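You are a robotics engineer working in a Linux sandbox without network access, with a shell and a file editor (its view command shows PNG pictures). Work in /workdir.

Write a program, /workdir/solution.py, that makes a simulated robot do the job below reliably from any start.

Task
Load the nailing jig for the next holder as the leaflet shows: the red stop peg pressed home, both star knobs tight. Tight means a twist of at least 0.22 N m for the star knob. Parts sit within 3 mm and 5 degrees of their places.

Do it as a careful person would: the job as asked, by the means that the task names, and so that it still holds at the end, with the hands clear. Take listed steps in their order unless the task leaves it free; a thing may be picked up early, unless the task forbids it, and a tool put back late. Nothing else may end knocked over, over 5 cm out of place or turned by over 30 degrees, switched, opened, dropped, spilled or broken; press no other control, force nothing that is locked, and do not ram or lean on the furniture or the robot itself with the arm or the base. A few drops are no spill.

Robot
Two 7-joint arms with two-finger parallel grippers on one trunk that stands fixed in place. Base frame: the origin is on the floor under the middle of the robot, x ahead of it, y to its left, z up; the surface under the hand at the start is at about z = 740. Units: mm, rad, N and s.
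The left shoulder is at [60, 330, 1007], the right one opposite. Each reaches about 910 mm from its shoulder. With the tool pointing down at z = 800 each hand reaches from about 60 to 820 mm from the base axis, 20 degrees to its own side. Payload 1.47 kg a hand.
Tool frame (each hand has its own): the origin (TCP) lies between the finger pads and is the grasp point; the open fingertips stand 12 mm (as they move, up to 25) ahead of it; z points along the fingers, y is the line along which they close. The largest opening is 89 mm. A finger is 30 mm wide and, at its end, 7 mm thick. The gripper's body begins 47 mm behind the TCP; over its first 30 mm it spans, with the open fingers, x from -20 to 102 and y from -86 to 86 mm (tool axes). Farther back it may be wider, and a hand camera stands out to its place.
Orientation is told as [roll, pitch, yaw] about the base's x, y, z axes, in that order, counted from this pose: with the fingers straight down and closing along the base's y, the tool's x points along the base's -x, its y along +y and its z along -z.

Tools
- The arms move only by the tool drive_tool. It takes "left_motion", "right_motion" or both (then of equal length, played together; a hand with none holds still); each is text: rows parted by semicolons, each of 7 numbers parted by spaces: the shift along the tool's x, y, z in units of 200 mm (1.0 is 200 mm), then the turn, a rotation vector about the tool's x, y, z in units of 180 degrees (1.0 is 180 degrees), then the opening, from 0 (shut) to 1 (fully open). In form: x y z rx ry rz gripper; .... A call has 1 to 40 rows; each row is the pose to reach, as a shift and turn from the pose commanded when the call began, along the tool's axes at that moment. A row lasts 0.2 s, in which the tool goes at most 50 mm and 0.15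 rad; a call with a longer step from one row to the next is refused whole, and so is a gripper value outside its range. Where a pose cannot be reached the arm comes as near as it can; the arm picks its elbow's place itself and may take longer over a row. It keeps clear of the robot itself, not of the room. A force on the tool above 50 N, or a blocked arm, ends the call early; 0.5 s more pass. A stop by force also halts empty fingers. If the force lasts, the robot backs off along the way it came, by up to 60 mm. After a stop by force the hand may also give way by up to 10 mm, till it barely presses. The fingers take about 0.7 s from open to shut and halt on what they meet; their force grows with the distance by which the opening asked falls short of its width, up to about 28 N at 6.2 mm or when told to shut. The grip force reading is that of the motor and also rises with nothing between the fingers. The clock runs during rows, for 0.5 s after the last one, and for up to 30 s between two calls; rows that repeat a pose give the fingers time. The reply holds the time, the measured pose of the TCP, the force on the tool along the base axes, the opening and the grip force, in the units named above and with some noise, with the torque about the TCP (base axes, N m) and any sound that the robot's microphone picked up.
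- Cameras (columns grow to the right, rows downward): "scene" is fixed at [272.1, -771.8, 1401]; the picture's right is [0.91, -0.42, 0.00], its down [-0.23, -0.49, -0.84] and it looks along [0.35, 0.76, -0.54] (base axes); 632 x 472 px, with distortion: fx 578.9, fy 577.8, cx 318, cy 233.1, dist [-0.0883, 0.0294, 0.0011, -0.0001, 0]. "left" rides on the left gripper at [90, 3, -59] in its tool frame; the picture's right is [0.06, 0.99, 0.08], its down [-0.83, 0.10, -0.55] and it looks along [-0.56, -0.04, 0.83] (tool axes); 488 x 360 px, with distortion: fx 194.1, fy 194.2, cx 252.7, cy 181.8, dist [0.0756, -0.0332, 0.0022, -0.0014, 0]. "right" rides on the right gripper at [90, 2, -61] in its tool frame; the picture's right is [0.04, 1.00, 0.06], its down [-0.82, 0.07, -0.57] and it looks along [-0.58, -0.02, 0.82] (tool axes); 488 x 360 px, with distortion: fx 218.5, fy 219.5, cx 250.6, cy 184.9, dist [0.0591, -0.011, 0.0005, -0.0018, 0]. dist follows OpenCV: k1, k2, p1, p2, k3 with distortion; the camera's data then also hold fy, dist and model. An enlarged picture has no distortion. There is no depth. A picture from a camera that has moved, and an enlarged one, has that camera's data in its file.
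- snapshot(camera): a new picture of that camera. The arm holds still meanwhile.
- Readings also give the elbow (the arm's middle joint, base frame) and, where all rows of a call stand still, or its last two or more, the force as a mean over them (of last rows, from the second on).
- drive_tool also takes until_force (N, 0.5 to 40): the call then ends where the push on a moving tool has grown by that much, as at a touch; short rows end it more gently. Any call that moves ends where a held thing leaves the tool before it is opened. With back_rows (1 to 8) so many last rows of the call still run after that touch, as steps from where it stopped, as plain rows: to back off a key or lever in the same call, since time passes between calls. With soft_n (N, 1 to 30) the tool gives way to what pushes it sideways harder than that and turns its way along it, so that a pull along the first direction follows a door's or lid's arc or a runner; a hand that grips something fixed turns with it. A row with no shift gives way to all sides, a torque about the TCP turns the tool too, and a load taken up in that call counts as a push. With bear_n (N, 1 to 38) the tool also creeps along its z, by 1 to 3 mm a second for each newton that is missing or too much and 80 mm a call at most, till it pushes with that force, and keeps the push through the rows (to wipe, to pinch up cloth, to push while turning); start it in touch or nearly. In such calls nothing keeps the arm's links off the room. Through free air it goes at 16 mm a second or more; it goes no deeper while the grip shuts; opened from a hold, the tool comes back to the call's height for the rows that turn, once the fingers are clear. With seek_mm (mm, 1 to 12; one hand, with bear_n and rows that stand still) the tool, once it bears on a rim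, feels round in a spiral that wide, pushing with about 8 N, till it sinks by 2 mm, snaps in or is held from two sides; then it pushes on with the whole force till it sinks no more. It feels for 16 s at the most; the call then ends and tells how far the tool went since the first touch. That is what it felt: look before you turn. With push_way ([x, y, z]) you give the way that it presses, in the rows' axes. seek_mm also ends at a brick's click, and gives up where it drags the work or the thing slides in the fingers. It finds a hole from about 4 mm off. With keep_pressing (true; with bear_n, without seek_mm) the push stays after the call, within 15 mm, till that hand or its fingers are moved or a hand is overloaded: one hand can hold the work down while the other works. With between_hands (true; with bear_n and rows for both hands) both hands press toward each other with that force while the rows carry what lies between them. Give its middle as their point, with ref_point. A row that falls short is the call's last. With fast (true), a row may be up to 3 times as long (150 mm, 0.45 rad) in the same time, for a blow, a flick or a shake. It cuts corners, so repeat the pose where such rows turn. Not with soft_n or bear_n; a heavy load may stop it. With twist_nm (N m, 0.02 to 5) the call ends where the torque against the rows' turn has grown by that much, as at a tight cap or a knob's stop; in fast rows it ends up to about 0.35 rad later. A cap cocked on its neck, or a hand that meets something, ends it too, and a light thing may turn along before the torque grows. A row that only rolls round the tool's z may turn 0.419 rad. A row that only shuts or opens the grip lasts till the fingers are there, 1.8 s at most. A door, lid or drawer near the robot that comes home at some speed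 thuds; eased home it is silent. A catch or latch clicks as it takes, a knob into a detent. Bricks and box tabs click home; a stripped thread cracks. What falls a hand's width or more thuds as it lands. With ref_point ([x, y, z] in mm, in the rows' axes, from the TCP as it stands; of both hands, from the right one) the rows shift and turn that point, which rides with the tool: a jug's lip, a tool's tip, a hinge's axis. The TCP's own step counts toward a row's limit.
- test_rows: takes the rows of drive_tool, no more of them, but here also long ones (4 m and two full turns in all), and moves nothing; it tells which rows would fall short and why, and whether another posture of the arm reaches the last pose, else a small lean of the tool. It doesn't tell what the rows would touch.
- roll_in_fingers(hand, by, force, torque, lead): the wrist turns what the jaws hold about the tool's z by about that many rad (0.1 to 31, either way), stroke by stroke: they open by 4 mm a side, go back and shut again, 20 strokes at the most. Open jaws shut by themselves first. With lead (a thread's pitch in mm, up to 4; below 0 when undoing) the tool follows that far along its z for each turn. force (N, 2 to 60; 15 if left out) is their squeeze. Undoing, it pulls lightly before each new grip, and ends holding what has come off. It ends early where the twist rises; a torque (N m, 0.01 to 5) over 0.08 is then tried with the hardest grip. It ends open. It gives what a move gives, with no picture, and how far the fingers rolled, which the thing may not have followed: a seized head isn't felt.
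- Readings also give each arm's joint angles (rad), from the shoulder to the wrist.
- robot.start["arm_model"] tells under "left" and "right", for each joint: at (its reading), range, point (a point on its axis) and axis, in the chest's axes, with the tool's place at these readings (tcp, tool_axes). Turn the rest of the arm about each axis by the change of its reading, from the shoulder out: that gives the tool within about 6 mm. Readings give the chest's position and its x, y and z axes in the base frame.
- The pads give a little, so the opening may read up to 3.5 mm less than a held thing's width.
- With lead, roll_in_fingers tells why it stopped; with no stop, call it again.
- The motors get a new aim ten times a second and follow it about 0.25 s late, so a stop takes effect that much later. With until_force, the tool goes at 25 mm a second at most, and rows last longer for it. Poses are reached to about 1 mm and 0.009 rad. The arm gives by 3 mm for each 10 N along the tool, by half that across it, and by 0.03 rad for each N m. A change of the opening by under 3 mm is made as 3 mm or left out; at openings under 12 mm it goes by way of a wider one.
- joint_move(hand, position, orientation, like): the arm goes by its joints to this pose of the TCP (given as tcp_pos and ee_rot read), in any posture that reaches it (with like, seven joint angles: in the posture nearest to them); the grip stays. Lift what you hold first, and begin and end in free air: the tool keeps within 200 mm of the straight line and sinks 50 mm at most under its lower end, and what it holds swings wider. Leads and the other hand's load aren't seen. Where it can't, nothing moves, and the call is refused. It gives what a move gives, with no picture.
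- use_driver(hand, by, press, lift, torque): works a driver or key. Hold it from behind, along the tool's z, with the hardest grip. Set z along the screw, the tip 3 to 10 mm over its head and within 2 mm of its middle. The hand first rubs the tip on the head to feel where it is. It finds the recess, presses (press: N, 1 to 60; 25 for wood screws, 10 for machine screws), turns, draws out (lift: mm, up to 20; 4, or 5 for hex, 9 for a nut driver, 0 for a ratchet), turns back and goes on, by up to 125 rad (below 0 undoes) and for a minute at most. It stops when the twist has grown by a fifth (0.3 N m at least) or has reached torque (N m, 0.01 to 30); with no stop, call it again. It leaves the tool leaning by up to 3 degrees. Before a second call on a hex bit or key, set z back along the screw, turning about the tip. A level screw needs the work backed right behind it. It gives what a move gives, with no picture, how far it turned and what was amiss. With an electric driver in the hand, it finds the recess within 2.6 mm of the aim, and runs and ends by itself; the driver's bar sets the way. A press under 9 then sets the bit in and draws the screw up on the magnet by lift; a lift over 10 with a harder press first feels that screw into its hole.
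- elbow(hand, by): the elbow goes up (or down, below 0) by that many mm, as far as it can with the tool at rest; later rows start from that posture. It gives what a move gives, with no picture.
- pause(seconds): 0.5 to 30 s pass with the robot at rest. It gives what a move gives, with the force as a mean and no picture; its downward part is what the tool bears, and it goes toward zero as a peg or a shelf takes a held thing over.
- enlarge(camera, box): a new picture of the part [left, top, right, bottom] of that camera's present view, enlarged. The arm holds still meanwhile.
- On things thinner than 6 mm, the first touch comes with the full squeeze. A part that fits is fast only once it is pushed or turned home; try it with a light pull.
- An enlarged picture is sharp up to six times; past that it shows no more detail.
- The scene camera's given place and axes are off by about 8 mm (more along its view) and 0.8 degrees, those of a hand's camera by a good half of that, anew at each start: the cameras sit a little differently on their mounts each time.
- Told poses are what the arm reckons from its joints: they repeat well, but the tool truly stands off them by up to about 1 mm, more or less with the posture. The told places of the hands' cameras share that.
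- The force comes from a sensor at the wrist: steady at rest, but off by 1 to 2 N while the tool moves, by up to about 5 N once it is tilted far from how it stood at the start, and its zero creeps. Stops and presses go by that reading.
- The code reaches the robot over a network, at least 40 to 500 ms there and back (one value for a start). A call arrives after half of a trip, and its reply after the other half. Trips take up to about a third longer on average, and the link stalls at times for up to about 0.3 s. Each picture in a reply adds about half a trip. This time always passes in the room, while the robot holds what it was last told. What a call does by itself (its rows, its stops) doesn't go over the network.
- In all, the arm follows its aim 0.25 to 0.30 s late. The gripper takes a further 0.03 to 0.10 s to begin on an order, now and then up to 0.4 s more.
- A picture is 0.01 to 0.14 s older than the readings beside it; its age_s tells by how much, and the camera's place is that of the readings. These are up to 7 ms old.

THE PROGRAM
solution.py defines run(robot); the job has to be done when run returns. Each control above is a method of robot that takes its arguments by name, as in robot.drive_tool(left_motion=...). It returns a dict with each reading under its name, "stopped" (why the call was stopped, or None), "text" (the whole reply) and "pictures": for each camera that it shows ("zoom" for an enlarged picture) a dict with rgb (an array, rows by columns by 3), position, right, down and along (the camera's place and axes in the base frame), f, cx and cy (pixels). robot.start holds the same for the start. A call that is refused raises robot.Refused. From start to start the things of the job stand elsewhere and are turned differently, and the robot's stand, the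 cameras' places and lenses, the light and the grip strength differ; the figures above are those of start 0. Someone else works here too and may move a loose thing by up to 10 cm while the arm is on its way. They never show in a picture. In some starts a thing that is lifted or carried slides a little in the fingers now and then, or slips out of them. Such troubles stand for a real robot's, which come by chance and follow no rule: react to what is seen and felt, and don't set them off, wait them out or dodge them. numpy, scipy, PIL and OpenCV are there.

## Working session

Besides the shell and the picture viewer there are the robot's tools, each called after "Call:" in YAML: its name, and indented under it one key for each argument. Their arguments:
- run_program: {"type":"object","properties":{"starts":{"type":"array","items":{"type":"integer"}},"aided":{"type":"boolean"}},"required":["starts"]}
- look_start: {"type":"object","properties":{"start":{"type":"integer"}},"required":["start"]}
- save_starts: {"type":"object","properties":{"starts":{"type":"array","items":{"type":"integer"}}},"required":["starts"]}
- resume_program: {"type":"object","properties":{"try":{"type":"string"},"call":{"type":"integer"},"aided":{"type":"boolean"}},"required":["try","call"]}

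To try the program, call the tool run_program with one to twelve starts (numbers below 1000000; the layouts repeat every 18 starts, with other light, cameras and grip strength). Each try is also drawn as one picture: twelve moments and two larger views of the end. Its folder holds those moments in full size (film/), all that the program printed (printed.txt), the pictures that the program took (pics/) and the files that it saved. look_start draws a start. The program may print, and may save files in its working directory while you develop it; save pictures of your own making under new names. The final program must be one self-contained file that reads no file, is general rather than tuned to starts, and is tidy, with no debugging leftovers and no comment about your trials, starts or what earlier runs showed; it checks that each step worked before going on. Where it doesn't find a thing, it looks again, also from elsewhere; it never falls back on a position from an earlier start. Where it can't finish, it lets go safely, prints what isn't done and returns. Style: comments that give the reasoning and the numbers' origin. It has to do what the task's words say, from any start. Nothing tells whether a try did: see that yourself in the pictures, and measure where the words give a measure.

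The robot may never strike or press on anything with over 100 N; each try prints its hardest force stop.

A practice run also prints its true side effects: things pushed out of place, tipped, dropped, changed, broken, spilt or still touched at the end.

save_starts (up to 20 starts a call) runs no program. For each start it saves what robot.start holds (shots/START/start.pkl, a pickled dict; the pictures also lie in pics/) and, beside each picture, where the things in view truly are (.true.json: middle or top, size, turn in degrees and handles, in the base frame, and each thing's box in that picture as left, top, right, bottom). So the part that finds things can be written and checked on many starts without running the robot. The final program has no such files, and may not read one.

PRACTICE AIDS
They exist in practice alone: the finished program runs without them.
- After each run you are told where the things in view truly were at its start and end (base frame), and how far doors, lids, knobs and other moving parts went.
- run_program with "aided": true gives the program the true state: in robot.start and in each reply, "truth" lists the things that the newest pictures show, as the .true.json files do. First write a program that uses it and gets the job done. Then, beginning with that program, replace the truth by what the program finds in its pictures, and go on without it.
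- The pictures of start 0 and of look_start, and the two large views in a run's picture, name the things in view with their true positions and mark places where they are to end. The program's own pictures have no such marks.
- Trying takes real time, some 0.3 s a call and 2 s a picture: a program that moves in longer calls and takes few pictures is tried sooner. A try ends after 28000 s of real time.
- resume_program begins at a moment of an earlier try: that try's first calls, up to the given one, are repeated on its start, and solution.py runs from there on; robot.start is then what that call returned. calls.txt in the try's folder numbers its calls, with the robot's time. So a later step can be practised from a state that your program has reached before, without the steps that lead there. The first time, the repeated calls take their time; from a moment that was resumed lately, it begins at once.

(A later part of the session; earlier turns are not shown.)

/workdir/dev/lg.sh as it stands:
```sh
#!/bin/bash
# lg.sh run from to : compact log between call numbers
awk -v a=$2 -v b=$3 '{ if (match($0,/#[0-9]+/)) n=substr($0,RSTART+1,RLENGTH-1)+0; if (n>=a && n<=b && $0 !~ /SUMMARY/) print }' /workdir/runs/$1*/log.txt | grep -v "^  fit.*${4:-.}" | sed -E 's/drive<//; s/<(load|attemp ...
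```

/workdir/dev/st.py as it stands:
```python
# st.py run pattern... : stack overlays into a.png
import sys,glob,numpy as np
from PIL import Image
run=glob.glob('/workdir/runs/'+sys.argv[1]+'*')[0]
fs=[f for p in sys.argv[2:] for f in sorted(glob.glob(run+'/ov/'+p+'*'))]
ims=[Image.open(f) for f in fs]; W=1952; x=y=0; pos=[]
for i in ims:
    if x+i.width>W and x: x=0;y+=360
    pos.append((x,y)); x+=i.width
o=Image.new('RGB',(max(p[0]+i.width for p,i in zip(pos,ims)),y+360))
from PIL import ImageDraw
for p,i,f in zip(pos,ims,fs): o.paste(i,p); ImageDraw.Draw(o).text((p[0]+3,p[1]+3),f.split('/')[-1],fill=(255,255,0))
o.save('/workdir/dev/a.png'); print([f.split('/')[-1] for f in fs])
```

```bash
cd /workdir/dev; for r in /workdir/runs/019*; do tail -1 $r/log.txt | sed 's/.*||//'; done; ./lg.sh 019_start13 72 167
```

```text
 core 0.55/0.8/0.4; far si 0.66/0.8/0.5; near s 0.75/0.7/0.5; face s 0.60/0.2/0.6; stop p 0.63/4.7/0.5; stop p 0.62/0.7/0.1; nail g 0.71/0.9/0.2; left k 0.66/0.3/0.6; right  0.67/0.4/0.2; left k 0.66/0.6/0.4
 core 0.51/0.2/0.3
 core 0.56/0.6/0.3; far si 0.64/0.6/0.6; near s 0.68/0.7/0.4; face s 0.65/0.5/0.3; stop p 0.73/4.4/0.8; stop p 0.67/0.3/0.4; nail g 0.73/0.5/0.2; left k 0.76/0.2/0.6; right  0.40/21.9/179.4; right  0.68/0.1/0.5; right  0.70/0.2/0.7; left k 0.73/0.4/0.4
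 core 0.54/0.6/0.1; far si 0.70/0.6/0.3; near s 0.68/1.0/0.6; face s 0.62/0.6/0.5; stop p 0.66/7.4/0.5; stop p 0.63/0.3/0.3; nail g 0.77/0.3/0.1; left k 0.68/0.6/0.4; right  0.82/0.4/0.1; left k 0.70/0.5/0.7
 core 0.52/0.6/0.2; far si 0.65/0.5/0.4; near s 0.70/0.6/0.3; face s 0.56/0.8/0.4; stop p 0.61/4.9/0.3; stop p 0.52/0.4/0.6; nail g 0.66/2.0/1.9; left k 0.64/1.1/0.8; left k 0.69/0.4/0.6; right  0.70/0.2/0.7; left k 0.61/0.5/0.3
 core 0.55/0.7/0.2; far si 0.63/0.7/0.3; near s 0.65/0.8/0.2; face s 0.58/1.1/0.3; stop p 0.56/8.1/0.7; stop p 0.54/0.7/0.4; nail g 0.72/0.9/0.0; left k 0.62/0.6/1.4; right  0.62/0.5/0.5; left k 0.75/0.6/0.7
 core 0.58/0.9/0.4; far si 0.60/0.3/0.1; near s 0.65/1.1/0.5; face s 0.62/0.6/0.6; stop p 0.60/5.0/0.2; stop p 0.56/0.6/0.4; nail g 0.70/0.9/0.2; left k 0.69/0.9/0.3; right  0.62/0.3/0.6; left k 0.78/0.1/0.5
 core 0.58/0.6/0.3; far si 0.52/0.6/0.5; near s 0.58/1.1/0.6; face s 0.67/1.0/0.5; stop p 0.64/5.0/0.3; stop p 0.59/0.3/0.2; nail g 0.71/1.1/0.1; left k 0.69/0.2/0.3; right  0.40/0.9/1.0; left k 0.67/0.1/0.2
 see #73 examine core 0.51 at [662.9 -69. 762.8] yaw -96.4 moved [0.34 0.14 -0.03] [0.22 -0.12 0.24] 
 EXAMINE #73 core (array([0.15, -0. , 0.16]), '0.3')
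== step 2 seat the far side slat call #73 cpu 14
 WAY straight None cpu 8.4
 WAY straight None cpu 8.9
 WAY roundabout ('left', 'cost 0.6', 'w 7.7 op 23.7', 'tips', array([0.7, 11.4, 0.]), 'tilt 4 yaw -68') cpu 13.8
 WAY roundabout ('left', 'cost 0.6', 'w 7.7 op 31.7', 'tips', array([0.7, 11.4, 0.]), 'tilt 7 yaw -68') cpu 12.4
 #74 t172 r go<travel<park [662.7 -68.8 902.3] yaw -96.2 tilt 0.3 F [-0.5 -0.2 -0.8] op 46.1 
 #75 t176 r swing<travel<park<pick [450.3 -250. 1069.9] yaw 45.1 tilt 27.9 F [0.1 -1.5 -0.6] op 46.1 
 #76 t179 l swing<travel<pick<fetch [647. 223.6 892.9] yaw -67.7 tilt 3.8 F [-0.4 0. -0.1] op 88.7 
 #77 t180 l open_to<pick<fetch [647.9 223.8 893.7] yaw -67.6 tilt 3.7 F [0.1 0.2 0.1] op 24.1 
 see #79 sight side 0.77 at [645.3 220.8 780.7] yaw -67.8 moved [-0.03 0.14 0.4] [0.29 -0.07 0.08] 
 #80 t184 l go<take<pick [646.3 223.3 851.5] yaw -67.7 tilt 3.7 F [0.2 0.2 0.5] op 24.1 uf5 
 see #82 sight side 0.73 at [645.4 220.8 781.] yaw -67.6 moved [0.04 0.3 -0.07] [0.52 0.24 -0.05] 
 #83 t187 l go<take<pick [646.9 222.8 846.6] yaw -67.4 tilt 3.4 F [0.5 0.4 0.3] op 24.1 uf5 
 #84 t190 l feel<take<pick [645.7 221.1 817.2] yaw -67.4 tilt 3.4 F [0.1 0.2 0.3] op 24.1 uf5 
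 #85 t192 l open_to<take<pick [645.9 221.3 817.6] yaw -67.4 tilt 3.4 F [0.4 0.3 0.5] op 8.1 
 #86 t194 l go<pick<fetch [646.1 221.2 857.1] yaw -67.4 tilt 3.4 F [0.3 0.1 -0.5] op 8.1 uf35 
 WAY placing None cpu 0.0
 WAY passing ('right', 'cost 0.0', 'w 7.7 op 31.7', 'tips', array([0.4, -6.4, 0.]), 'tilt 83 yaw 90') cpu 4.6
 #87 t201 l go<travel<visit [646.1 221.2 944.7] yaw -67.4 tilt 3.4 F [0.1 0.1 -0.4] op 7.5 
 #88 t202 l go<travel<visit [646.2 221.5 994.4] yaw -67.4 tilt 3.4 F [0.3 0.1 -0.3] op 7.5 
 #89 t205 l swing<travel<visit<hand_over [540. 36.1 1055.7] yaw 87.1 tilt 90.2 F [1.6 2.1 0.] op 7.5 
 #90 t207 l go<hand_over [540.4 36.1 1005.3] yaw 88.2 tilt 90.2 F [1.6 1.9 -0.4] op 7.5 
 #91 t208 r open_to<hand_over [450. -250.1 1069.9] yaw 45.1 tilt 27.9 F [-0.4 -1.4 -0.7] op 31.9 
 #92 t211 r swing<hand_over [540.2 -139.9 1020.5] yaw 90.0 tilt 82.8 F [-0.9 -0.5 0.] op 31.9 
 see #94 sight side 0.64 at [540.4 7.1 1003.1] yaw -88.9 moved [-1.5 7.51 0.06] [0.12 0.29 -9.86] 
Could not seat the far side slat: it has slid too far for the grip that the other hand meant to take.
 #95 t215 l recover<run [540.2 36.1 1005.5] yaw 88.5 tilt 90.1 F [1.8 1.9 -0.5] op 7.5 {'seconds': 1.5} 
 #96 t218 r go<recover [540.5 -189.4 1026.5] yaw 89.8 tilt 82.8 F [-0.9 -0.4 0.3] op 31.9 uf10 
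== step 2 seat the far side slat call #96 cpu 63
 WAY placing None cpu 0.0
 WAY passing ('right', 'cost 1.5', 'w 7.7 op 31.7', 'tips', array([1. , -16.4, 0.]), 'tilt 77 yaw 89') cpu 4.5
 #97 t225 r swing<travel<park<visit [450.1 -250.1 1069.7] yaw 45.2 tilt 27.9 F [-0.5 -1.5 -0.7] op 31.9 
 #98 RAISED joint_move [540.3235681863432, 28.958403081227164, 975.8012065058051] [540.1 35.9 1005.5] it found no way there; nothing moved
 #99 t228 l swing<swing<travel<visit [540.4 32.1 990.4] yaw -179.7 tilt 90.3 F [1.9 2. -0.2] op 7.5 
 #100 t231 l swing<swing<travel<visit [540.6 29. 975.3] yaw 155.5 tilt 90.0 F [1. 1.8 -0.1] op 7.5 
 #101 t232 l go<hand_over [540.4 28.9 975.9] yaw 54.8 tilt 90.0 F [1.6 1.7 -0.3] op 7.5 
 #102 t233 r open_to<hand_over [450.3 -250. 1069.7] yaw 45.3 tilt 27.9 F [-0.4 -1.3 -0.7] op 31.9 
 #103 t236 r swing<hand_over [539.4 -147.7 1010.9] yaw 88.0 tilt 77.5 F [-1. -0.5 -0.3] op 31.9 
 see #105 sight side 0.76 at [539.6 -7.9 978.4] yaw -91.1 moved [2.25 -7.5 -0.45] [0.13 -0.07 7.31] 
Could not seat the far side slat: it has slid too far for the grip that the other hand meant to take.
 #106 t240 l recover<run [540.4 28.8 976.] yaw 72.7 tilt 90.0 F [1.4 1.7 -0.3] op 7.5 {'seconds': 1.5} 
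 #107 t243 r go<recover [539. -196.6 1022.3] yaw 87.7 tilt 77.5 F [-1.2 -0.4 -0.1] op 31.9 uf10 
 #108 t246 r swing<travel<park<visit [450. -250.2 1070.6] yaw 44.9 tilt 28.1 F [-0.4 -1.3 -0.8] op 31.9 
 #109 t247 l go<travel<visit [540.4 29. 1015.2] yaw -69.9 tilt 90.0 F [1.5 1.9 -0.7] op 7.5 
 #110 RAISED joint_move [645.1501291640559, 221.81324906703338, 1003.6331832740475] [540.4 29. 1015.2] it found no way there; nothing moved
 #111 t251 l swing<swing<travel<visit [546.4 85.9 969.3] yaw 174.4 tilt 51.1 F [1.1 0.9 -0.7] op 7.5 
 #112 t255 l swing<swing<travel<visit [645.9 222.2 1003.] yaw -67.2 tilt 5.8 F [0.3 0.6 -0.5] op 7.5 
 #113 t261 l go<put_down<recover [645.4 221.8 858.] yaw -67.3 tilt 5.9 F [0.4 0.5 -0.2] op 7.5 uf4 
 #114 t266 l feel<put_down<recover [645.1 221.5 836.] yaw -67.2 tilt 5.5 F [0.4 0.1 -0.3] op 7.5 uf4 r18 TOUCH
 #115 t267 l open_to<release<put_down [645.1 221.5 836.2] yaw -67.2 tilt 5.9 F [0.4 0.3 0.2] op 24.1 
 #116 t270 l go<release<put_down [645.3 225.8 876.7] yaw -67.2 tilt 5.9 F [0.3 0.1 0.5] op 24.1 
== step 2 seat the far side slat call #116 cpu 68
 WAY straight None cpu 8.2
 WAY straight None cpu 10.5
 WAY roundabout ('left', 'cost 0.9', 'w 7.7 op 31.7', 'tips', array([0.7, 11.4, 0.]), 'tilt 7 yaw -68') cpu 12.2
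 WAY roundabout ('left', 'cost 0.7', 'w 7.7 op 31.7', 'tips', array([0.7, 11.4, 0.]), 'tilt 3 yaw -67') cpu 11.7
 #117 t301 l go<travel<pick [644.9 226.1 905.7] yaw -67.2 tilt 5.8 F [0.3 0.2 0.6] op 24.1 
 #118 t302 l swing<travel<pick<fetch [646.3 222.5 904.6] yaw -67.2 tilt 3.1 F [-0.3 -0.2 -0.2] op 24.1 
 #119 t303 l open_to<pick<fetch [646.3 222.2 904.9] yaw -67.2 tilt 3.1 F [-0.3 0. 0.5] op 31.9 
 see #121 sight side 0.45 at [645.7 222. 793.] yaw -67.6 moved [-0.73 -6.19 -1.02] [0.4 -0.25 0.32] 
 #122 t307 l go<take<pick [646. 223.8 863.5] yaw -67.2 tilt 3.4 F [0.3 -0.4 0.6] op 31.9 uf5 
 see #124 sight side 0.61 at [644. 224.7 784.6] yaw -67.5 moved [-2.61 -8.54 0.31] [-0.06 0.03 0.21] 
 #125 t310 l go<take<pick [644.5 227. 850.9] yaw -67.2 tilt 3.4 F [0.1 -0.2 0.6] op 31.9 uf5 
 #126 t314 l feel<take<pick [644.3 225.3 820.5] yaw -67.2 tilt 3.4 F [0.4 -0.1 0.4] op 31.9 uf5 
 #127 t315 l open_to<take<pick [644.2 225.4 820.5] yaw -67.7 tilt 3.4 F [0.3 -0.4 0.4] op 8.1 
 #128 t318 l go<pick<fetch [644.4 225.6 860.3] yaw -67.7 tilt 3.4 F [0.5 0.2 0.2] op 7.5 uf35 
 WAY placing None cpu 0.0
 WAY passing ('right', 'cost 0.1', 'w 7.7 op 31.7', 'tips', array([0.4, -6.4, 0.]), 'tilt 83 yaw 90') cpu 3.6
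 #129 t323 l go<travel<visit [644.4 225.3 944.] yaw -67.7 tilt 3.4 F [0.3 -0.3 0.1] op 7.5 
 #130 t325 l go<travel<visit [644. 225.1 995.1] yaw -67.7 tilt 3.4 F [0.6 -0.2 -0.2] op 7.5 
 #131 t328 l swing<travel<visit<hand_over [539.8 36.4 1056.9] yaw 80.4 tilt 90.0 F [1.3 2.1 0.1] op 7.5 
 #132 t329 l go<hand_over [540.2 36.3 1005.7] yaw 88.9 tilt 90.0 F [1.8 1.9 0.1] op 7.5 
 #133 t331 r open_to<hand_over [450.3 -250.3 1070.4] yaw 45.0 tilt 28.1 F [-0.3 -1.4 -0.7] op 31.9 
 #134 t333 r swing<hand_over [539.9 -139.8 1020.2] yaw 91.2 tilt 82.6 F [-0.7 -0.5 -0.4] op 31.9 
 see #136 sight side 0.65 at [540.3 10.7 1003.6] yaw 81.4 moved [-1.79 10.09 -0.16] [0.07 -0.18 6.83] 
Could not seat the far side slat: it has slid too far for the grip that the other hand meant to take.
 #137 t337 l recover<run [540.2 36.3 1005.5] yaw -96.0 tilt 89.9 F [1.8 1.9 -0.1] op 7.5 {'seconds': 1.5} 
 #138 t340 r go<recover [539.6 -189.4 1026.7] yaw 90.8 tilt 82.6 F [-0.9 -0.3 -0.3] op 31.9 uf10 
== step 2 seat the far side slat call #138 cpu 115
 WAY placing None cpu 0.0
 WAY passing ('right', 'cost 0.9', 'w 7.7 op 31.7', 'tips', array([0.7, -11.4, 0.]), 'tilt 81 yaw 90') cpu 3.9
 #139 t347 r swing<travel<park<visit [449.8 -249.9 1069.9] yaw 45.1 tilt 28.0 F [0.1 -1.3 -1.] op 31.9 
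 #140 t348 l swing<travel<visit<hand_over [540.4 24.5 1000.1] yaw -89.4 tilt 74.9 F [1.7 1.2 -0.6] op 7.5 
 #141 t349 l go<hand_over [540.3 24.6 1000.2] yaw -89.3 tilt 75.0 F [1.4 1. -0.4] op 7.5 
 #142 t350 r open_to<hand_over [450. -249.9 1069.9] yaw 45.1 tilt 28.0 F [-0.2 -1.4 -0.8] op 31.9 
 #143 t353 r swing<hand_over [541.1 -143.8 1010.8] yaw 88.9 tilt 80.9 F [-0.6 -0.5 -0.6] op 31.9 
 see #145 sight side 0.63 at [540. 0.4 991.8] yaw -89.3 moved [-0. 0.17 0.67] [-0.17 -0.09 -0.84] 
 #146 t358 r go<take<hand_over [540.1 -69.9 998.5] yaw 90.9 tilt 81.4 F [-0.9 -0.6 -0.3] op 31.9 uf5 
 see #148 sight side 0.76 at [539.8 -0.8 991.5] yaw -89.6 moved [0.07 -1.15 0.21] [-0.05 -0.08 -0.35] 
 #149 t360 r go<take<hand_over [539.9 -65.8 997.3] yaw 88.7 tilt 81.8 F [-1. -0.6 -0.2] op 31.9 uf5 
 #150 t364 r feel<take<hand_over [540.1 -36.2 992.6] yaw 91.1 tilt 82.1 F [-0.8 -0.3 -0.2] op 31.9 uf5 
 #151 t366 r open_to<take<hand_over [540.1 -36.1 992.6] yaw 91.0 tilt 82.1 F [-1. -0.4 -0.2] op 7.5 
 #152 t367 l open_to<release<hand_over [540.1 24.6 1000.4] yaw -89.5 tilt 75.0 F [1.8 1.2 0.2] op 20.9 
 #153 t369 l go<release<hand_over [539.5 63.2 1010.8] yaw -89.5 tilt 75.0 F [1.7 1.5 0.2] op 20.9 
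 #154 t371 l go<hand_over [540.1 130.9 1028.7] yaw -89.6 tilt 74.9 F [1.6 1.3 0.4] op 20.9 
 WAY placing ('right', 'cost 0.9', 'w 7.7 op 31.7', 'tips', array([0.7, -11.4, 0.]), 'tilt 20 yaw -101') cpu 0.0
 #155 t374 l swing<travel<park<visit [450. 250.4 1070.2] yaw -45.0 tilt 27.8 F [1. 0.1 0.2] op 20.9 
 #156 t375 r go<travel<visit [539.9 -36.3 995.6] yaw 91.3 tilt 82.1 F [-0.8 -0.4 -0.9] op 7.5 
 #157 RAISED joint_move [699.7260094366447, -81.55622297739443, 951.3039610374497] [539.9 -36.3 995.6] it found no way there; nothing moved
 #158 t378 r swing<swing<travel<visit [592.7 -46. 949.1] yaw -175.6 tilt 51.4 F [-0.6 0.3 -1.1] op 7.5 
 #159 t380 r swing<swing<travel<visit [700.4 -81.1 951.1] yaw -101.2 tilt 19.7 F [-0.2 -0.4 -1.1] op 7.5 
 see #163 measure side 0.67 at [701.2 -76.9 928.6] yaw -101.6 moved [4.8 -11.59 -0.02] [0.05 0.25 -6.35] 
Could not seat the far side slat: it has slid too far to be seated in the way that was meant.
 #164 t386 l recover<run [450.2 250. 1070.2] yaw -45.0 tilt 27.8 F [1.2 0.1 0.2] op 20.9 {'seconds': 1.5} 
Could not get clear: there is no room to put it down.
== step 2 seat the far side slat call #164 cpu 122
 WAY placing None cpu 0.0
 WAY passing None cpu 3.9
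Could not seat the far side slat: there is no room to put it down.
 #165 t398 l recover<run [450.2 250.1 1070.2] yaw -45.0 tilt 27.8 F [1.4 0. 0.2] op 20.9 {'seconds': 1.5} 
== step 2 seat the far side slat call #165 cpu 129
 WAY placing None cpu 0.0
 WAY passing None cpu 3.7
Could not seat the far side slat: there is no room to put it down.
 #166 t407 l recover<run [450.2 250. 1070.2] yaw -45.0 tilt 27.8 F [1.3 0.1 0.] op 20.9 {'seconds': 1.5} 
Could not get clear: there is no room to put it down.
Could not let go: there is no room to put it down.
 #167 t417 r swing<travel<park [450.3 -249.8 1069.7] yaw 45.1 tilt 27.9 F [-0.2 -1.4 -0.9] op 7.5 
Not done: seat the far side slat; seat the near side slat; seat the face slat; seat the stop peg; press the stop peg home; seat the nail guide; seat the left knob; tighten the left knob; seat the right knob; ti
```

```bash
cd /workdir/dev && python st.py 019_start13 094 105 121 124 136 145 163
```

```text
['094_sight_side_28.jpg', '105_sight_side_29.jpg', '121_sight_side_30.jpg', '124_sight_side_31.jpg', '136_sight_side_32.jpg', '145_sight_side_33.jpg', '163_measure_side_35.jpg']
```

View /workdir/dev/a.png

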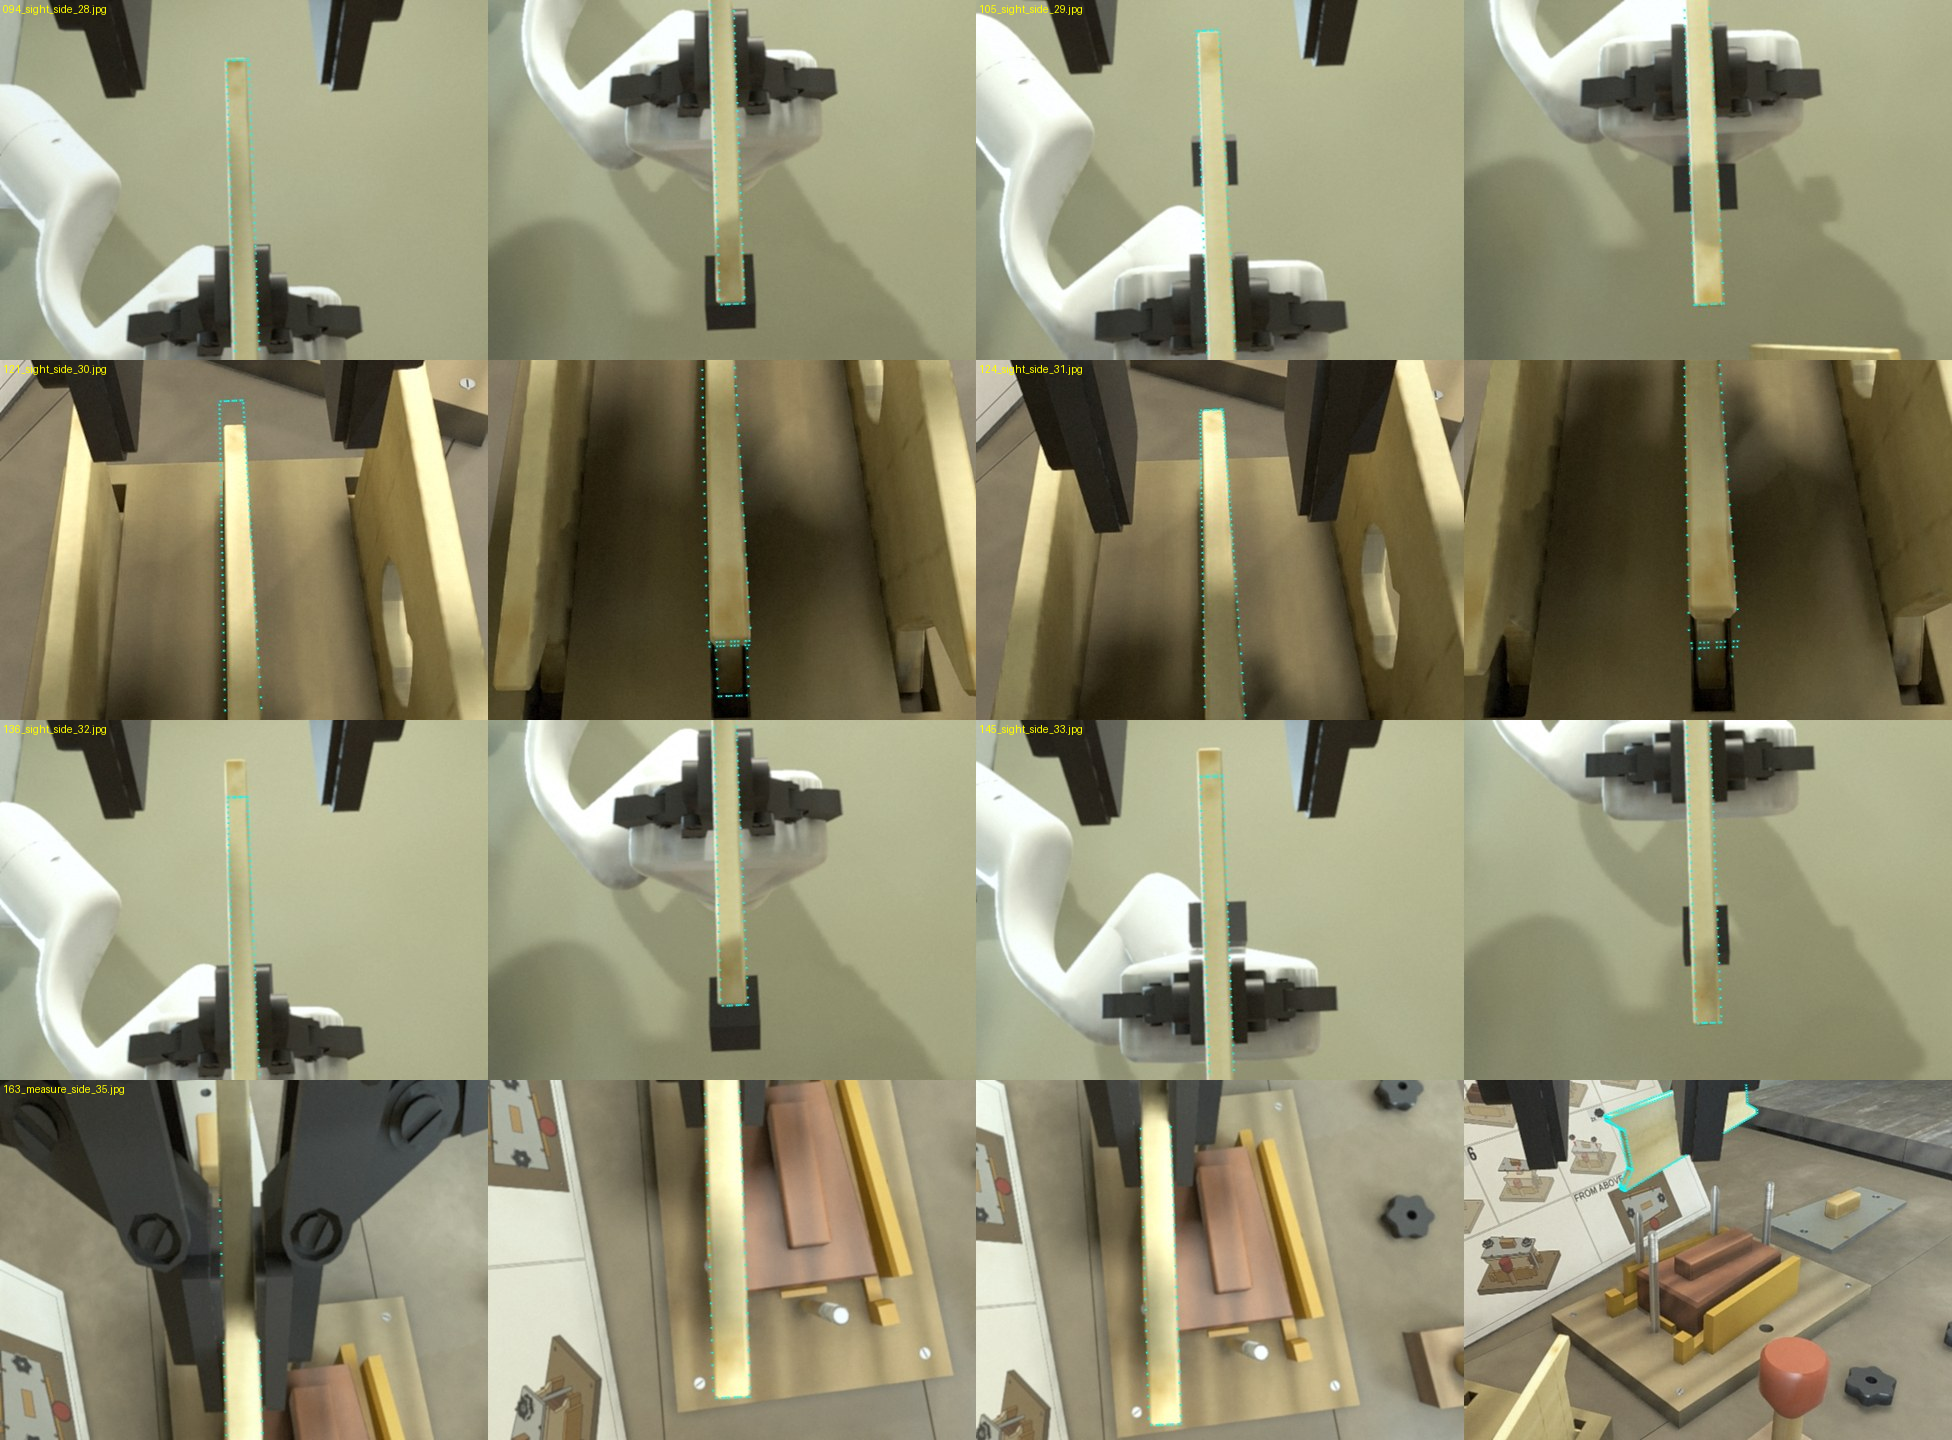

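```bash
cd /workdir/dev && grep -h "fit #.*\(calibrate\|begin\)\|see #.*calibrate" /workdir/runs/019_start14/log.txt | cut -c1-170; ./lg.sh 019_start14 357 410; echo; ./lg.sh 019_start16 300 348
```

```text
  see #6 calibrate fingers 0.80 at [ 496.4  196.4 1058.3] yaw 179.6 moved [ 3.86 -3.46  1.2 ] [-0.28  0.12  0.29] ov/006_calibrate_fingers_0.jpg
  fit #7 calibrate jig 0.61 at [681.2  48.8 757.6] yaw -85.95 s 0.9782 moved [-0.68  1.27 -0.68] [-0.02  0.02  0.05]
  fit #9 calibrate jig 0.50 at [680.9  47.9 758.7] yaw -85.98 s 0.9801 moved [ 0.82 -0.39  1.04] [-0.07  0.05 -0.03]
  fit #11 calibrate jig 0.37 at [681.7  49.7 759.5] yaw -85.97 s 0.9783 moved [-1.71  0.94  0.81] [0.26 0.2  0.01]
  fit #13 calibrate jig 0.21 at [682.1  49.6 759.2] yaw -85.90 s 0.9805 moved [ 0.17  0.36 -0.31] [ 0.05 -0.16  0.07]
  see #18 calibrate fingers 0.44 at [ 537.   115.4 1058.6] yaw -159.9 moved [ 4.48 -3.18  1.18] [ 0.1  -0.    0.04] ov/018_calibrate_fingers_5.jpg
  fit #19 calibrate jig 0.65 at [678.8  50.6 759.2] yaw -86.12 s 0.9725 moved [1.44 0.66 0.88] [-0.06  0.09 -0.12]
  fit #21 calibrate jig 0.72 at [673.8  52.7 767.5] yaw -85.93 s 0.9494 moved [-2.4  -4.81  8.32] [ 0.   -0.07  0.2 ]
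  fit #23 calibrate jig 0.75 at [673.9  52.8 767.4] yaw -85.95 s 0.9497 moved [-0.16  0.06 -0.14] [ 0.02  0.02 -0.02]
  fit #25 calibrate jig 0.80 at [673.9  52.7 767. ] yaw -86.03 s 0.9506 moved [ 0.12  0.02 -0.33] [-0.04  0.02 -0.09]
  see #29 calibrate fingers 0.77 at [ 538.4 -122.9 1057.7] yaw 159.8 moved [ 0.43 -3.67  2.7 ] [-0.08  0.    0.21] ov/029_calibrate_fingers_10.jpg
  fit #30 calibrate jig 0.70 at [678.2  55.3 758.9] yaw -85.90 s 0.9698 moved [-1.33  0.24  0.61] [-0.05 -0.03  0.1 ]
  fit #32 calibrate jig 0.74 at [674.6  53.3 766.7] yaw -85.84 s 0.9517 moved [ 1.82 -3.67  7.82] [0.1  0.1  0.06]
  fit #34 calibrate jig 0.75 at [674.4  53.8 765.9] yaw -85.77 s 0.9535 moved [-0.53 -0.16 -0.88] [-0.07  0.1   0.07]
  fit #36 calibrate jig 0.76 at [674.3  53.6 765.9] yaw -85.74 s 0.9522 moved [ 0.18 -0.18  0.07] [-0.02 -0.11  0.02]
  fit #36 begin jig 0.80 at [673.3  53.5 767.8] yaw -85.43 s 0.9477 moved [-0.01 -0.95  1.9 ] [-0.   -0.    0.32]
 see #357 measure knob 0.61 at [679. -15. 863.7] yaw 34.5 moved [0.11 -0.15 -0.14] [-0.03 -0.01 -0.01] 
 #358 t706 r go<lower [678.8 -14.9 892.6] yaw -25.4 tilt 0.2 F [0. 0.1 -0.3] op 34.0 uf4 
 #359 t708 r feel<lower [678.4 -15. 886.8] yaw -25.4 tilt 0.2 F [0.8 0.1 -0.1] op 34.0 uf4 r8 TOUCH
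 #360 t716 r engage<lower [678.5 -15.7 885.6] yaw 47.0 tilt 0.9 F [-0.7 0. 4.5] op 34.0 {'bear_n': 5} 
 #361 t718 r feel<engage<lower [678.5 -15.7 885.6] yaw 46.9 tilt 0.8 F [-0.9 -0.5 -2.7] op 34.0 uf9 r9 TOUCH
 #362 t719 r go<engage<lower [678.5 -15.7 885.6] yaw 46.9 tilt 0.8 F [-0.3 -0.3 -1.3] op 34.0 
 #363 t721 r open_to<release [678.5 -15.7 885.5] yaw 46.9 tilt 0.6 F [0.8 -0.6 0.6] op 58.0 
 #364 t723 r go<release [677.5 -16.4 925.7] yaw 46.9 tilt 0.6 F [0.3 -0.1 0.2] op 58.0 
== step 11 tighten the right knob call #364 cpu 73
 #365 t729 r swing<travel<visit<tighten [678.3 -15.2 906.5] yaw -13.3 tilt 0.1 F [0.1 -0.3 0.2] op 58.0 
 #366 t730 r open_to<tighten [678.3 -15.4 906.4] yaw -13.3 tilt 0.1 F [0.1 -0.3 0.1] op 48.0 
 #367 t731 r go<tighten [678.3 -15.4 905.3] yaw -13.3 tilt 0.1 F [0.5 -0.6 -0.3] op 48.0 uf4 
 #368 t735 r feel<tighten [678.9 -15.4 885.7] yaw -13.3 tilt 0.2 F [0.3 -0.1 0.1] op 48.0 uf4 
 #369 t736 r open_to<tighten [678.7 -15.3 885.7] yaw -13.3 tilt 0.2 F [0.4 0.6 0.3] op 34.0 
 #370 t742 r tighten [678.7 -15.2 885.6] yaw -20.2 tilt 0.1 F [0.5 0.1 0.2] op 34.0 {'twist_nm': 0.27} 
 #371 t807 r tighten<run [679.2 -15.7 882.4] yaw 39.6 tilt 0.6 F [0.7 -0.5 0.1] op 50.8 {'by': 25.0, 'torque': 0.32, 'lead': np.float64(1.4215231067989578)} fingers rolled: 20.944 | strokes: 7
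 #372 t809 r open_to<tighten [679.2 -15.7 882.4] yaw 39.6 tilt 0.6 F [0.8 -0.5 0.2] op 34.0 
 #373 t814 r tighten [679.2 -15.7 882.4] yaw 32.6 tilt 0.7 F [1.1 -0.4 -0.1] op 34.0 {'twist_nm': 0.27} 
 #374 t882 r tighten<run [679.4 -15.6 882.4] yaw -176.3 tilt 1.1 F [1.2 -0.3 0.2] op 51.2 {'by': 25.0, 'torque': 0.32, 'lead': np.float64(1.4215231067989578)} fingers rolled: 13.753 | strokes: 7 | stopped: the 
 #375 t883 r open_to<tighten [679.4 -15.6 882.4] yaw -176.3 tilt 1.1 F [0.7 -0.5 0.6] op 32.8 
 #376 t884 r tighten [679.4 -15.6 882.3] yaw -176.9 tilt 1.1 F [0.5 -0.5 0.8] op 32.8 {'twist_nm': 0.27} r4 the torque grew by the amount asked; the commanded pose is now the measured one
 #377 t886 r open_to<tighten [679.4 -15.6 882.3] yaw -176.9 tilt 1.1 F [1. -0.2 0.2] op 48.0 
 #378 t888 r go<tighten [679.6 -15.4 922.6] yaw -176.9 tilt 1.1 F [0.6 -0.2 0.3] op 48.0 
 see #381 examine knob 0.40 at [679.3 -15.3 872.4] yaw 137.9 moved [-0.09 0.35 15.72] [173.06 48.21 0.45] 
 EXAMINE #381 right knob (array([0.13, 0.02, 21.9]), '179.4')
Could not tighten the right knob: it is not tight on the guide.
 #382 t892 l recover<run [450. 249.7 1070.1] yaw -45.1 tilt 27.9 F [0.1 -0.5 -0.5] op 48.0 {'seconds': 1.5} 
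 #383 t894 r go<recover [678.7 -16.5 947.3] yaw -176.9 tilt 1.0 F [1. -0.1 0.1] op 48.0 uf10 right hand out of reach, approached as far as the arm can: row 4 (row 4: the arm is stretched; short by 12.0 mm and 0
== step 11 tighten the right knob call #383 cpu 75
 #384 t898 r swing<travel<visit<tighten [679.5 -15.6 920.4] yaw -42.0 tilt 0.3 F [0.8 -0.2 0.1] op 48.0 
 #385 t899 r open_to<tighten [679.3 -15.5 920.8] yaw -42.1 tilt 0.2 F [1. -0.6 0.3] op 48.0 
 #386 t900 r go<tighten [679.3 -15.5 920.7] yaw -42.1 tilt 0.2 F [0.9 -0.3 0.] op 48.0 uf4 
 #387 t903 r feel<tighten [679.5 -14.9 900.5] yaw -42.1 tilt 0.2 F [0.5 -0.4 0.6] op 48.0 uf4 
 #388 t905 r open_to<tighten [679.4 -15.2 900.5] yaw -42.1 tilt 0.3 F [0.8 -0.5 0.4] op 0.0 
 #389 t906 r open_to<tighten [679.3 -15.2 900.4] yaw -42.1 tilt 0.3 F [1. -0.7 0.4] op 48.0 
 #390 t908 r go<tighten [679.2 -15. 940.4] yaw -42.1 tilt 0.3 F [0.4 -0.1 0.5] op 48.0 
 see #393 examine knob 0.68 at [678.9 -15.1 850.5] yaw 138.5 moved [0.14 -0.11 21.78] [-179.31 0.98 0.94] 
 EXAMINE #393 right knob (array([-0.02, 0.03, 0.12]), '0.5')
Could not tighten the right knob: it is not tight on the guide.
 #394 t912 l recover<run [450. 249.7 1070.1] yaw -45.1 tilt 27.9 F [0.1 -0.2 -0.3] op 48.0 {'seconds': 1.5} 
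 #395 t914 r go<recover [677.5 -16.2 965.] yaw -42.1 tilt 0.3 F [0.4 -0.5 0.2] op 48.0 uf10 right hand out of reach, approached as far as the arm can: row 4 (row 4: the arm is stretched; short by 13.0 mm and 0.
== step 11 tighten the right knob call #395 cpu 77
 #396 t916 r swing<travel<visit<tighten [678.8 -14.8 907.7] yaw -41.4 tilt 0.1 F [1.1 -0.4 -0.1] op 48.0 
 #397 t917 r open_to<tighten [678.8 -14.7 907.6] yaw -41.4 tilt 0.1 F [1.1 -0.5 0.] op 48.0 
 #398 t918 r go<tighten [678.6 -15.6 899.6] yaw -41.4 tilt 0.1 F [0.4 -0.4 0.] op 48.0 uf4 
 #399 t921 r feel<tighten [679.1 -15.3 879.1] yaw -41.4 tilt 0.1 F [1. -0.5 0.3] op 48.0 uf4 
 #400 t922 r open_to<tighten [679. -15.3 878.9] yaw -41.4 tilt 0.1 F [2.4 0.5 0.3] op 34.0 
 #401 t924 r tighten [679. -15.3 878.9] yaw -42.0 tilt 0.1 F [0.4 -0.7 0.8] op 34.0 {'twist_nm': 0.27} r4 the torque grew by the amount asked; the commanded pose is now the measured one
 #402 t926 r open_to<tighten [679. -15.3 879.] yaw -42.0 tilt 0.1 F [0.8 -0.5 0.1] op 48.0 
 #403 t928 r go<tighten [679.4 -15.2 918.7] yaw -42.0 tilt 0.1 F [0.8 -0.8 0.3] op 48.0 
 see #406 examine knob 0.70 at [678.4 -14.9 850.7] yaw 138.2 moved [0.19 0.02 0.05] [0.18 -0.2 -0.32] 
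 EXAMINE #406 right knob (array([-0.14, -0.12, 0.17]), '0.7')
== step 12 try the left knob again call #406 cpu 79
 #407 t936 r swing<travel<park<visit [449.8 -250.2 1069.9] yaw 45.1 tilt 28.0 F [0.9 -0.4 0.4] op 48.0 
 #408 t938 l swing<travel<visit<tighten [667.8 121.8 907.8] yaw -89.5 tilt 0.1 F [-0.4 -1.1 0.1] op 48.0 
 #409 t939 l open_to<tighten [667.5 122.2 907.7] yaw -89.4 tilt 0.2 F [-0.1 -1.1 -0.6] op 48.0 
 #410 t940 l go<tighten [667.1 122. 899.] yaw -89.5 tilt 0.2 F [0. -0.7 -0.3] op 48.0 uf4 

 see #303 measure knob 0.70 at [685.8 72.8 857.3] yaw -29.3 moved [0.04 -0.33 -0.05] [-0.88 -0.2 -0.56] 
 #304 t458 l go<lower [685.5 72.6 885.4] yaw -139.6 tilt 0.9 F [0. 0.1 -0.6] op 32.9 uf4 
 #305 t460 l feel<lower [684.9 73.2 878.6] yaw -139.6 tilt 0.9 F [0. 0.3 0.] op 32.5 uf4 r7 TOUCH
 #306 t467 l engage<lower [686.2 73.6 877.7] yaw -3.1 tilt 0.4 F [-1.1 2.7 5.] op 32.5 {'bear_n': 5} 
 #307 t469 l feel<engage<lower [686.3 73.6 877.7] yaw -3.2 tilt 0.5 F [4.9 0.7 -6.4] op 32.5 uf9 
 #308 t470 l go<engage<lower [686.3 73.6 877.8] yaw -3.2 tilt 0.5 F [5. 0.7 -6.4] op 32.5 
 #309 t472 l open_to<release [686.3 73.7 877.7] yaw -3.2 tilt 0.5 F [0. 0.5 -0.4] op 57.7 
 #310 t474 l go<release [685.7 73.1 923.2] yaw -3.2 tilt 0.5 F [0.5 0.4 -0.6] op 57.7 
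== step 9 tighten the left knob call #310 cpu 69
 #311 t480 l swing<travel<visit<tighten [685.2 73.1 900.8] yaw -72.8 tilt 0.1 F [0.2 0.6 -0.2] op 57.7 
 #312 t482 l open_to<tighten [685.2 73.1 900.3] yaw -72.8 tilt 0.1 F [0.2 0.6 0.] op 47.7 
 #313 t482 l go<tighten [685.3 72.9 898.1] yaw -72.8 tilt 0.1 F [0.4 0.5 0.1] op 47.7 uf4 
 #314 t486 l feel<tighten [685.7 72.8 877.3] yaw -72.8 tilt 0.1 F [0.2 0.2 -0.2] op 47.7 uf4 
 #315 t487 l open_to<tighten [686. 72.9 878.3] yaw -72.8 tilt 0.1 F [1.4 0.2 -0.4] op 33.2 
 #316 t492 l tighten [685.9 72.9 878.3] yaw -79.7 tilt 0.1 F [0. 0.2 -0.4] op 33.2 {'twist_nm': 0.27} 
 #317 t565 l tighten<run [685.4 73.2 875.9] yaw 92.9 tilt 0.6 F [0.1 0.2 -0.2] op 50.5 {'by': 25.0, 'torque': 0.32, 'lead': np.float64(1.402559522764797)} fingers rolled: 19.757 | strokes: 8 | stopped: the twis
 #318 t566 l open_to<tighten [685.4 73.2 875.9] yaw 92.9 tilt 0.6 F [0.2 0.2 -0.2] op 33.2 
 #319 t571 l tighten [685.4 73.2 875.9] yaw 85.7 tilt 0.6 F [0.2 -0.1 -0.2] op 33.2 {'twist_nm': 0.27} 
 #320 t586 l tighten<run [685.3 73.7 876.1] yaw 95.4 tilt 0.7 F [0.2 0.2 -0.4] op 49.6 {'by': 25.0, 'torque': 0.32, 'lead': np.float64(1.402559522764797)} fingers rolled: 0.838 | strokes: 2 | stopped: the twist
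 #321 t588 l open_to<tighten [685.3 73.7 876.2] yaw 95.4 tilt 0.7 F [0.1 0.2 -0.1] op 32.5 
 #322 t594 l tighten [685.3 73.7 876.2] yaw 88.6 tilt 0.7 F [0.2 -0.1 -0.3] op 32.5 {'twist_nm': 0.27} 
 #323 t607 l tighten<run [685.4 73.5 875.9] yaw 41.6 tilt 0.6 F [-0.1 0. -0.4] op 48.7 {'by': 25.0, 'torque': 0.32, 'lead': np.float64(1.402559522764797)} fingers rolled: 0.489 | strokes: 2 | stopped: the twist
 #324 t608 l open_to<tighten [685.5 73.5 875.9] yaw 41.6 tilt 0.6 F [-0.6 0.5 0.3] op 32.9 
 #325 t615 l tighten [685.5 73.5 875.9] yaw 34.6 tilt 0.6 F [-1. 1.4 0.5] op 32.9 {'twist_nm': 0.27} 
 #326 t627 l tighten<run [685.6 73.6 875.9] yaw 0.2 tilt 0.3 F [0.3 0.1 -0.4] op 48.7 {'by': 25.0, 'torque': 0.32, 'lead': np.float64(1.402559522764797)} fingers rolled: 0.471 | strokes: 2 | stopped: the twist 
 #327 t629 l open_to<tighten [685.6 73.6 875.9] yaw 0.2 tilt 0.3 F [0.3 0.1 0.] op 32.9 
 #328 t636 l tighten [685.6 73.5 875.9] yaw -6.6 tilt 0.3 F [0.1 -0.3 -0.2] op 32.9 {'twist_nm': 0.27} 
 #329 t657 l tighten<run [685.4 73.6 875.7] yaw 137.0 tilt 0.3 F [0.2 0. 0.1] op 48.7 {'by': 25.0, 'torque': 0.32, 'lead': np.float64(1.402559522764797)} fingers rolled: 0.314 | strokes: 2 | stopped: the twist 
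 #330 t659 l open_to<tighten [685.4 73.6 875.7] yaw 137.0 tilt 0.3 F [0.9 0.2 0.1] op 32.9 
 #331 t665 l tighten [685.4 73.6 875.8] yaw 130.3 tilt 0.2 F [-1. 0.4 0.5] op 32.9 {'twist_nm': 0.27} 
 #332 t667 l open_to<tighten [685.4 73.6 875.8] yaw 130.0 tilt 0.2 F [-0.2 0.2 -0.2] op 47.7 
 #333 t669 l go<tighten [685.6 73.6 915.1] yaw 130.0 tilt 0.2 F [0. 0.2 -0.5] op 47.7 
 see #336 examine knob 0.64 at [685.2 73.9 844.2] yaw 148.2 moved [0.62 1.42 -4.53] [0.67 0.26 40.98] 
 EXAMINE #336 left knob (array([-0.81, -0.58, 0.47]), '0.8')
Could not tighten the left knob: it is not tight on the guide.
 #337 t673 l recover<run [685.6 73.5 915.2] yaw 130.0 tilt 0.2 F [0.2 0.2 -0.3] op 47.7 {'seconds': 1.5} 
 #338 t676 l go<recover [685.4 73.1 965.1] yaw 130.0 tilt 0.2 F [0. 0.2 -0.1] op 47.7 uf10 
== step 9 tighten the left knob call #338 cpu 71
 #339 t680 l swing<travel<visit<tighten [685.7 73.6 902.] yaw -91.8 tilt 0.2 F [0.1 0.2 -0.3] op 47.7 
 #340 t681 l open_to<tighten [685.6 73.3 902.1] yaw -91.9 tilt 0.2 F [0.1 0.1 -0.1] op 47.7 
 #341 t682 l go<tighten [685.9 73.2 892.5] yaw -91.9 tilt 0.1 F [-0.1 0.3 0.1] op 47.7 uf4 
 #342 t685 l feel<tighten [686.4 73.4 872.4] yaw -91.9 tilt 0.2 F [0. 0.1 -0.3] op 47.7 uf4 
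 #343 t686 l open_to<tighten [685.7 73.2 872.6] yaw -91.9 tilt 0.1 F [-2.2 0.7 0.3] op 33.2 
 #344 t692 l tighten [685.7 73.1 872.6] yaw -98.9 tilt 0.2 F [-2.7 1.8 0.4] op 33.2 {'twist_nm': 0.27} 
 #345 t707 l tighten<run [685.6 72.9 872.4] yaw -101.8 tilt 0.3 F [0.3 0.5 -0.3] op 49.6 {'by': 25.0, 'torque': 0.32, 'lead': np.float64(1.402559522764797)} fingers rolled: 0.82 | strokes: 2 | stopped: the twis
 #346 t709 l open_to<tighten [685.7 72.9 872.4] yaw -101.8 tilt 0.3 F [-0.1 0.4 -0.3] op 32.5 
 #347 t716 l tighten [685.6 72.9 872.4] yaw -108.9 tilt 0.3 F [0.3 0.3 -0.5] op 32.5 {'twist_nm': 0.27} 
 #348 t729 l tighten<run [685.7 73.3 872.4] yaw -146.5 tilt 0.4 F [0.1 0.2 -0.4] op 48.4 {'by': 25.0, 'torque': 0.32, 'lead': np.float64(1.402559522764797)} fingers rolled: 0.367 | strokes: 2 | stopped: the twi
```

```bash
cd /workdir/dev && grep -n "press" /workdir/runs/019_start17/log.txt | sed -E 's/ +/ /g; s/ M \[[^]]*\]//; s/drive<//; s/<attempt[^ ]*//' | cut -c1-230; ./lg.sh 019_start17 52 82
```

```text
250:== step 6 press the stop peg home call #275 cpu 61
252: #277 t455 l swing<travel<visit<press [610.1 2.4 899.5] yaw -74.9 tilt 0.3 F [0.1 0.1 0.1] op 63.4 gf 0.0 
253: #278 t456 l open_to<press [610.2 2.5 899.5] yaw -75.0 tilt 0.3 F [ 0.2 -0.1 -0.1] op 0.0 gf 18.9 
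254: #279 t458 l go<press [610.2 2.4 878.7] yaw -75.0 tilt 0.1 F [ 0. -0.3 0.1] op 0.0 gf 19.0 {'until_force': 3} 
255: #280 t460 l feel<press [610.5 2.7 873.4] yaw -75.0 tilt 0.2 F [ 0.3 -0.1 0.6] op 0.0 gf 19.3 {'until_force': 3} stopped in row 7 (left hand): TOUCH
256: #281 t462 l rest_force<press [610.5 2.7 873.4] yaw -75.0 tilt 0.3 F [-0.1 -0.1 0.3] op 0.0 gf 19.0 
257: #282 t463 l press [611. 2.5 873.3] yaw -75.0 tilt 0.1 F [-0.2 0.2 4.8] op 0.0 gf 18.4 
258: #283 t464 l press [611.4 2.6 870.7] yaw -75.0 tilt 0.1 F [-0.1 0.5 5.3] op 0.0 gf 19.1 
259: #284 t466 l press [611.5 2.1 870.4] yaw -74.9 tilt 0.2 F [-1.4 1.5 9.3] op 0.0 gf 18.9 
260: #285 t467 l press [611.4 2.6 869.9] yaw -74.9 tilt 0.3 F [-2.5 1.6 12.9] op 0.0 gf 19.2 
261: #286 t468 l press [611.4 2.7 869.2] yaw -75.0 tilt 0.4 F [-2.3 1.1 16.2] op 0.0 gf 20.0 
262: #287 t470 l press [611.3 2.5 868.7] yaw -74.9 tilt 0.5 F [-3.9 2. 20.3] op 0.0 gf 19.8 
263: #288 t471 l press [611.1 2.8 865. ] yaw -74.9 tilt 0.3 F [ 0.2 -0.1 -0.1] op 0.0 gf 18.7 heard: snap | stops so far: 1, the hardest at 50 N | stopped in row 3 (left hand): the force on the tool passed its limit at 50 N (the r
264: #289 t473 l go<press [613.2 1.5 889.1] yaw -75.0 tilt 0.5 F [0. 0. 0.] op 0.0 gf 18.5 stops so far: 1, the hardest at 50 N
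265: #290 t474 l go<press [609.8 2.3 905. ] yaw -74.9 tilt 0.1 F [ 0.2 -0.1 -0.2] op 0.0 gf 19.1 stops so far: 1, the hardest at 50 N
266: #291 t476 l open_to<press [610. 2.5 904.5] yaw -74.9 tilt 0.1 F [ 0.2 -0.2 0. ] op 60.1 gf 0.1 stops so far: 1, the hardest at 50 N
 #52 t96 r feel<take<pick [562.3 -224.4 807.1] yaw -87.3 tilt 0.3 F [0. 0.2 -0.3] op 45.2 uf5 
 #53 t98 r open_to<take<pick [562.1 -224.4 807.] yaw -87.3 tilt 0.2 F [0.2 0.2 -0.3] op 22.1 
 #54 RAISED drive_tool None [562.7 -224.4 846.9] it has slipped out of the fingers
Could not seat the core: it has slipped out of the fingers.
 #55 t102 l recover<run [449.9 250.2 1069.9] yaw -45.2 tilt 28.1 F [0.2 0.1 0.2] op 88.8 {'seconds': 1.5} 
 #56 t105 r go<recover [562.4 -224.3 897.1] yaw -87.3 tilt 0.3 F [0.3 -0.1 -0.5] op 0.0 uf10 
== step 1 seat the core call #56 cpu 11
 #57 t108 r swing<travel<visit<scour [548.9 -219.6 948.] yaw -18.1 tilt 0.1 F [0.3 0.2 -0.3] op 0.0 
 #58 t109 r go<scour<stock [549. -219.5 947.9] yaw -18.1 tilt 0.1 F [0.3 0.2 -0.3] op 0.0 
 #60 t110 r go<scour<stock [577.3 -228.7 948.3] yaw -18.1 tilt 0.0 F [-0.1 0.3 -0.2] op 0.0 
 #62 t112 r go<scour<stock [557.9 -190.9 948.] yaw -18.1 tilt 0.1 F [0.2 -0.1 -0.2] op 0.0 
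 #64 t114 r go<scour<stock [519.9 -210.3 947.4] yaw -18.2 tilt 0.1 F [-0.1 0.2 -0.6] op 0.0 
 #66 t115 r go<scour<stock [539.7 -248.7 947.7] yaw -18.2 tilt 0.0 F [-0.2 0.2 -0.5] op 0.0 
 #68 t121 r swing<travel<visit<scour [585.9 -220.2 948.1] yaw -18.9 tilt 0.2 F [0.1 0.2 -0.2] op 0.0 
 #69 t122 r go<scour<stock [585.9 -220.2 948.1] yaw -18.9 tilt 0.0 F [0. 0.1 -0.2] op 0.0 
 #71 t123 r go<scour<stock [614.4 -230.2 948.9] yaw -18.9 tilt 0.0 F [0.1 0.2 -0.2] op 0.0 
 #73 t125 r go<scour<stock [595. -191.5 948.3] yaw -18.9 tilt 0.0 F [0.1 0.2 -0.3] op 0.0 
 #75 t127 r go<scour<stock [557.3 -210.4 947.4] yaw -19.0 tilt 0.0 F [-0.1 0.3 -0.4] op 0.0 
 #77 t128 r go<scour<stock [576.2 -248.8 948.4] yaw -18.9 tilt 0.0 F [0.2 0.1 -0.6] op 0.0 
 #79 t136 r swing<travel<visit<scour [455. -221. 948.6] yaw -15.5 tilt 0.2 F [0.1 0.1 -0.1] op 0.0 
 #80 t137 r go<scour<stock [455.5 -221.1 948.6] yaw -15.5 tilt 0.1 F [0.1 0.3 -0.2] op 0.0 
 #82 t139 r go<scour<stock [484.9 -229.3 948.] yaw -15.5 tilt 0.0 F [0.2 0.4 -0.1] op 0.0 
```

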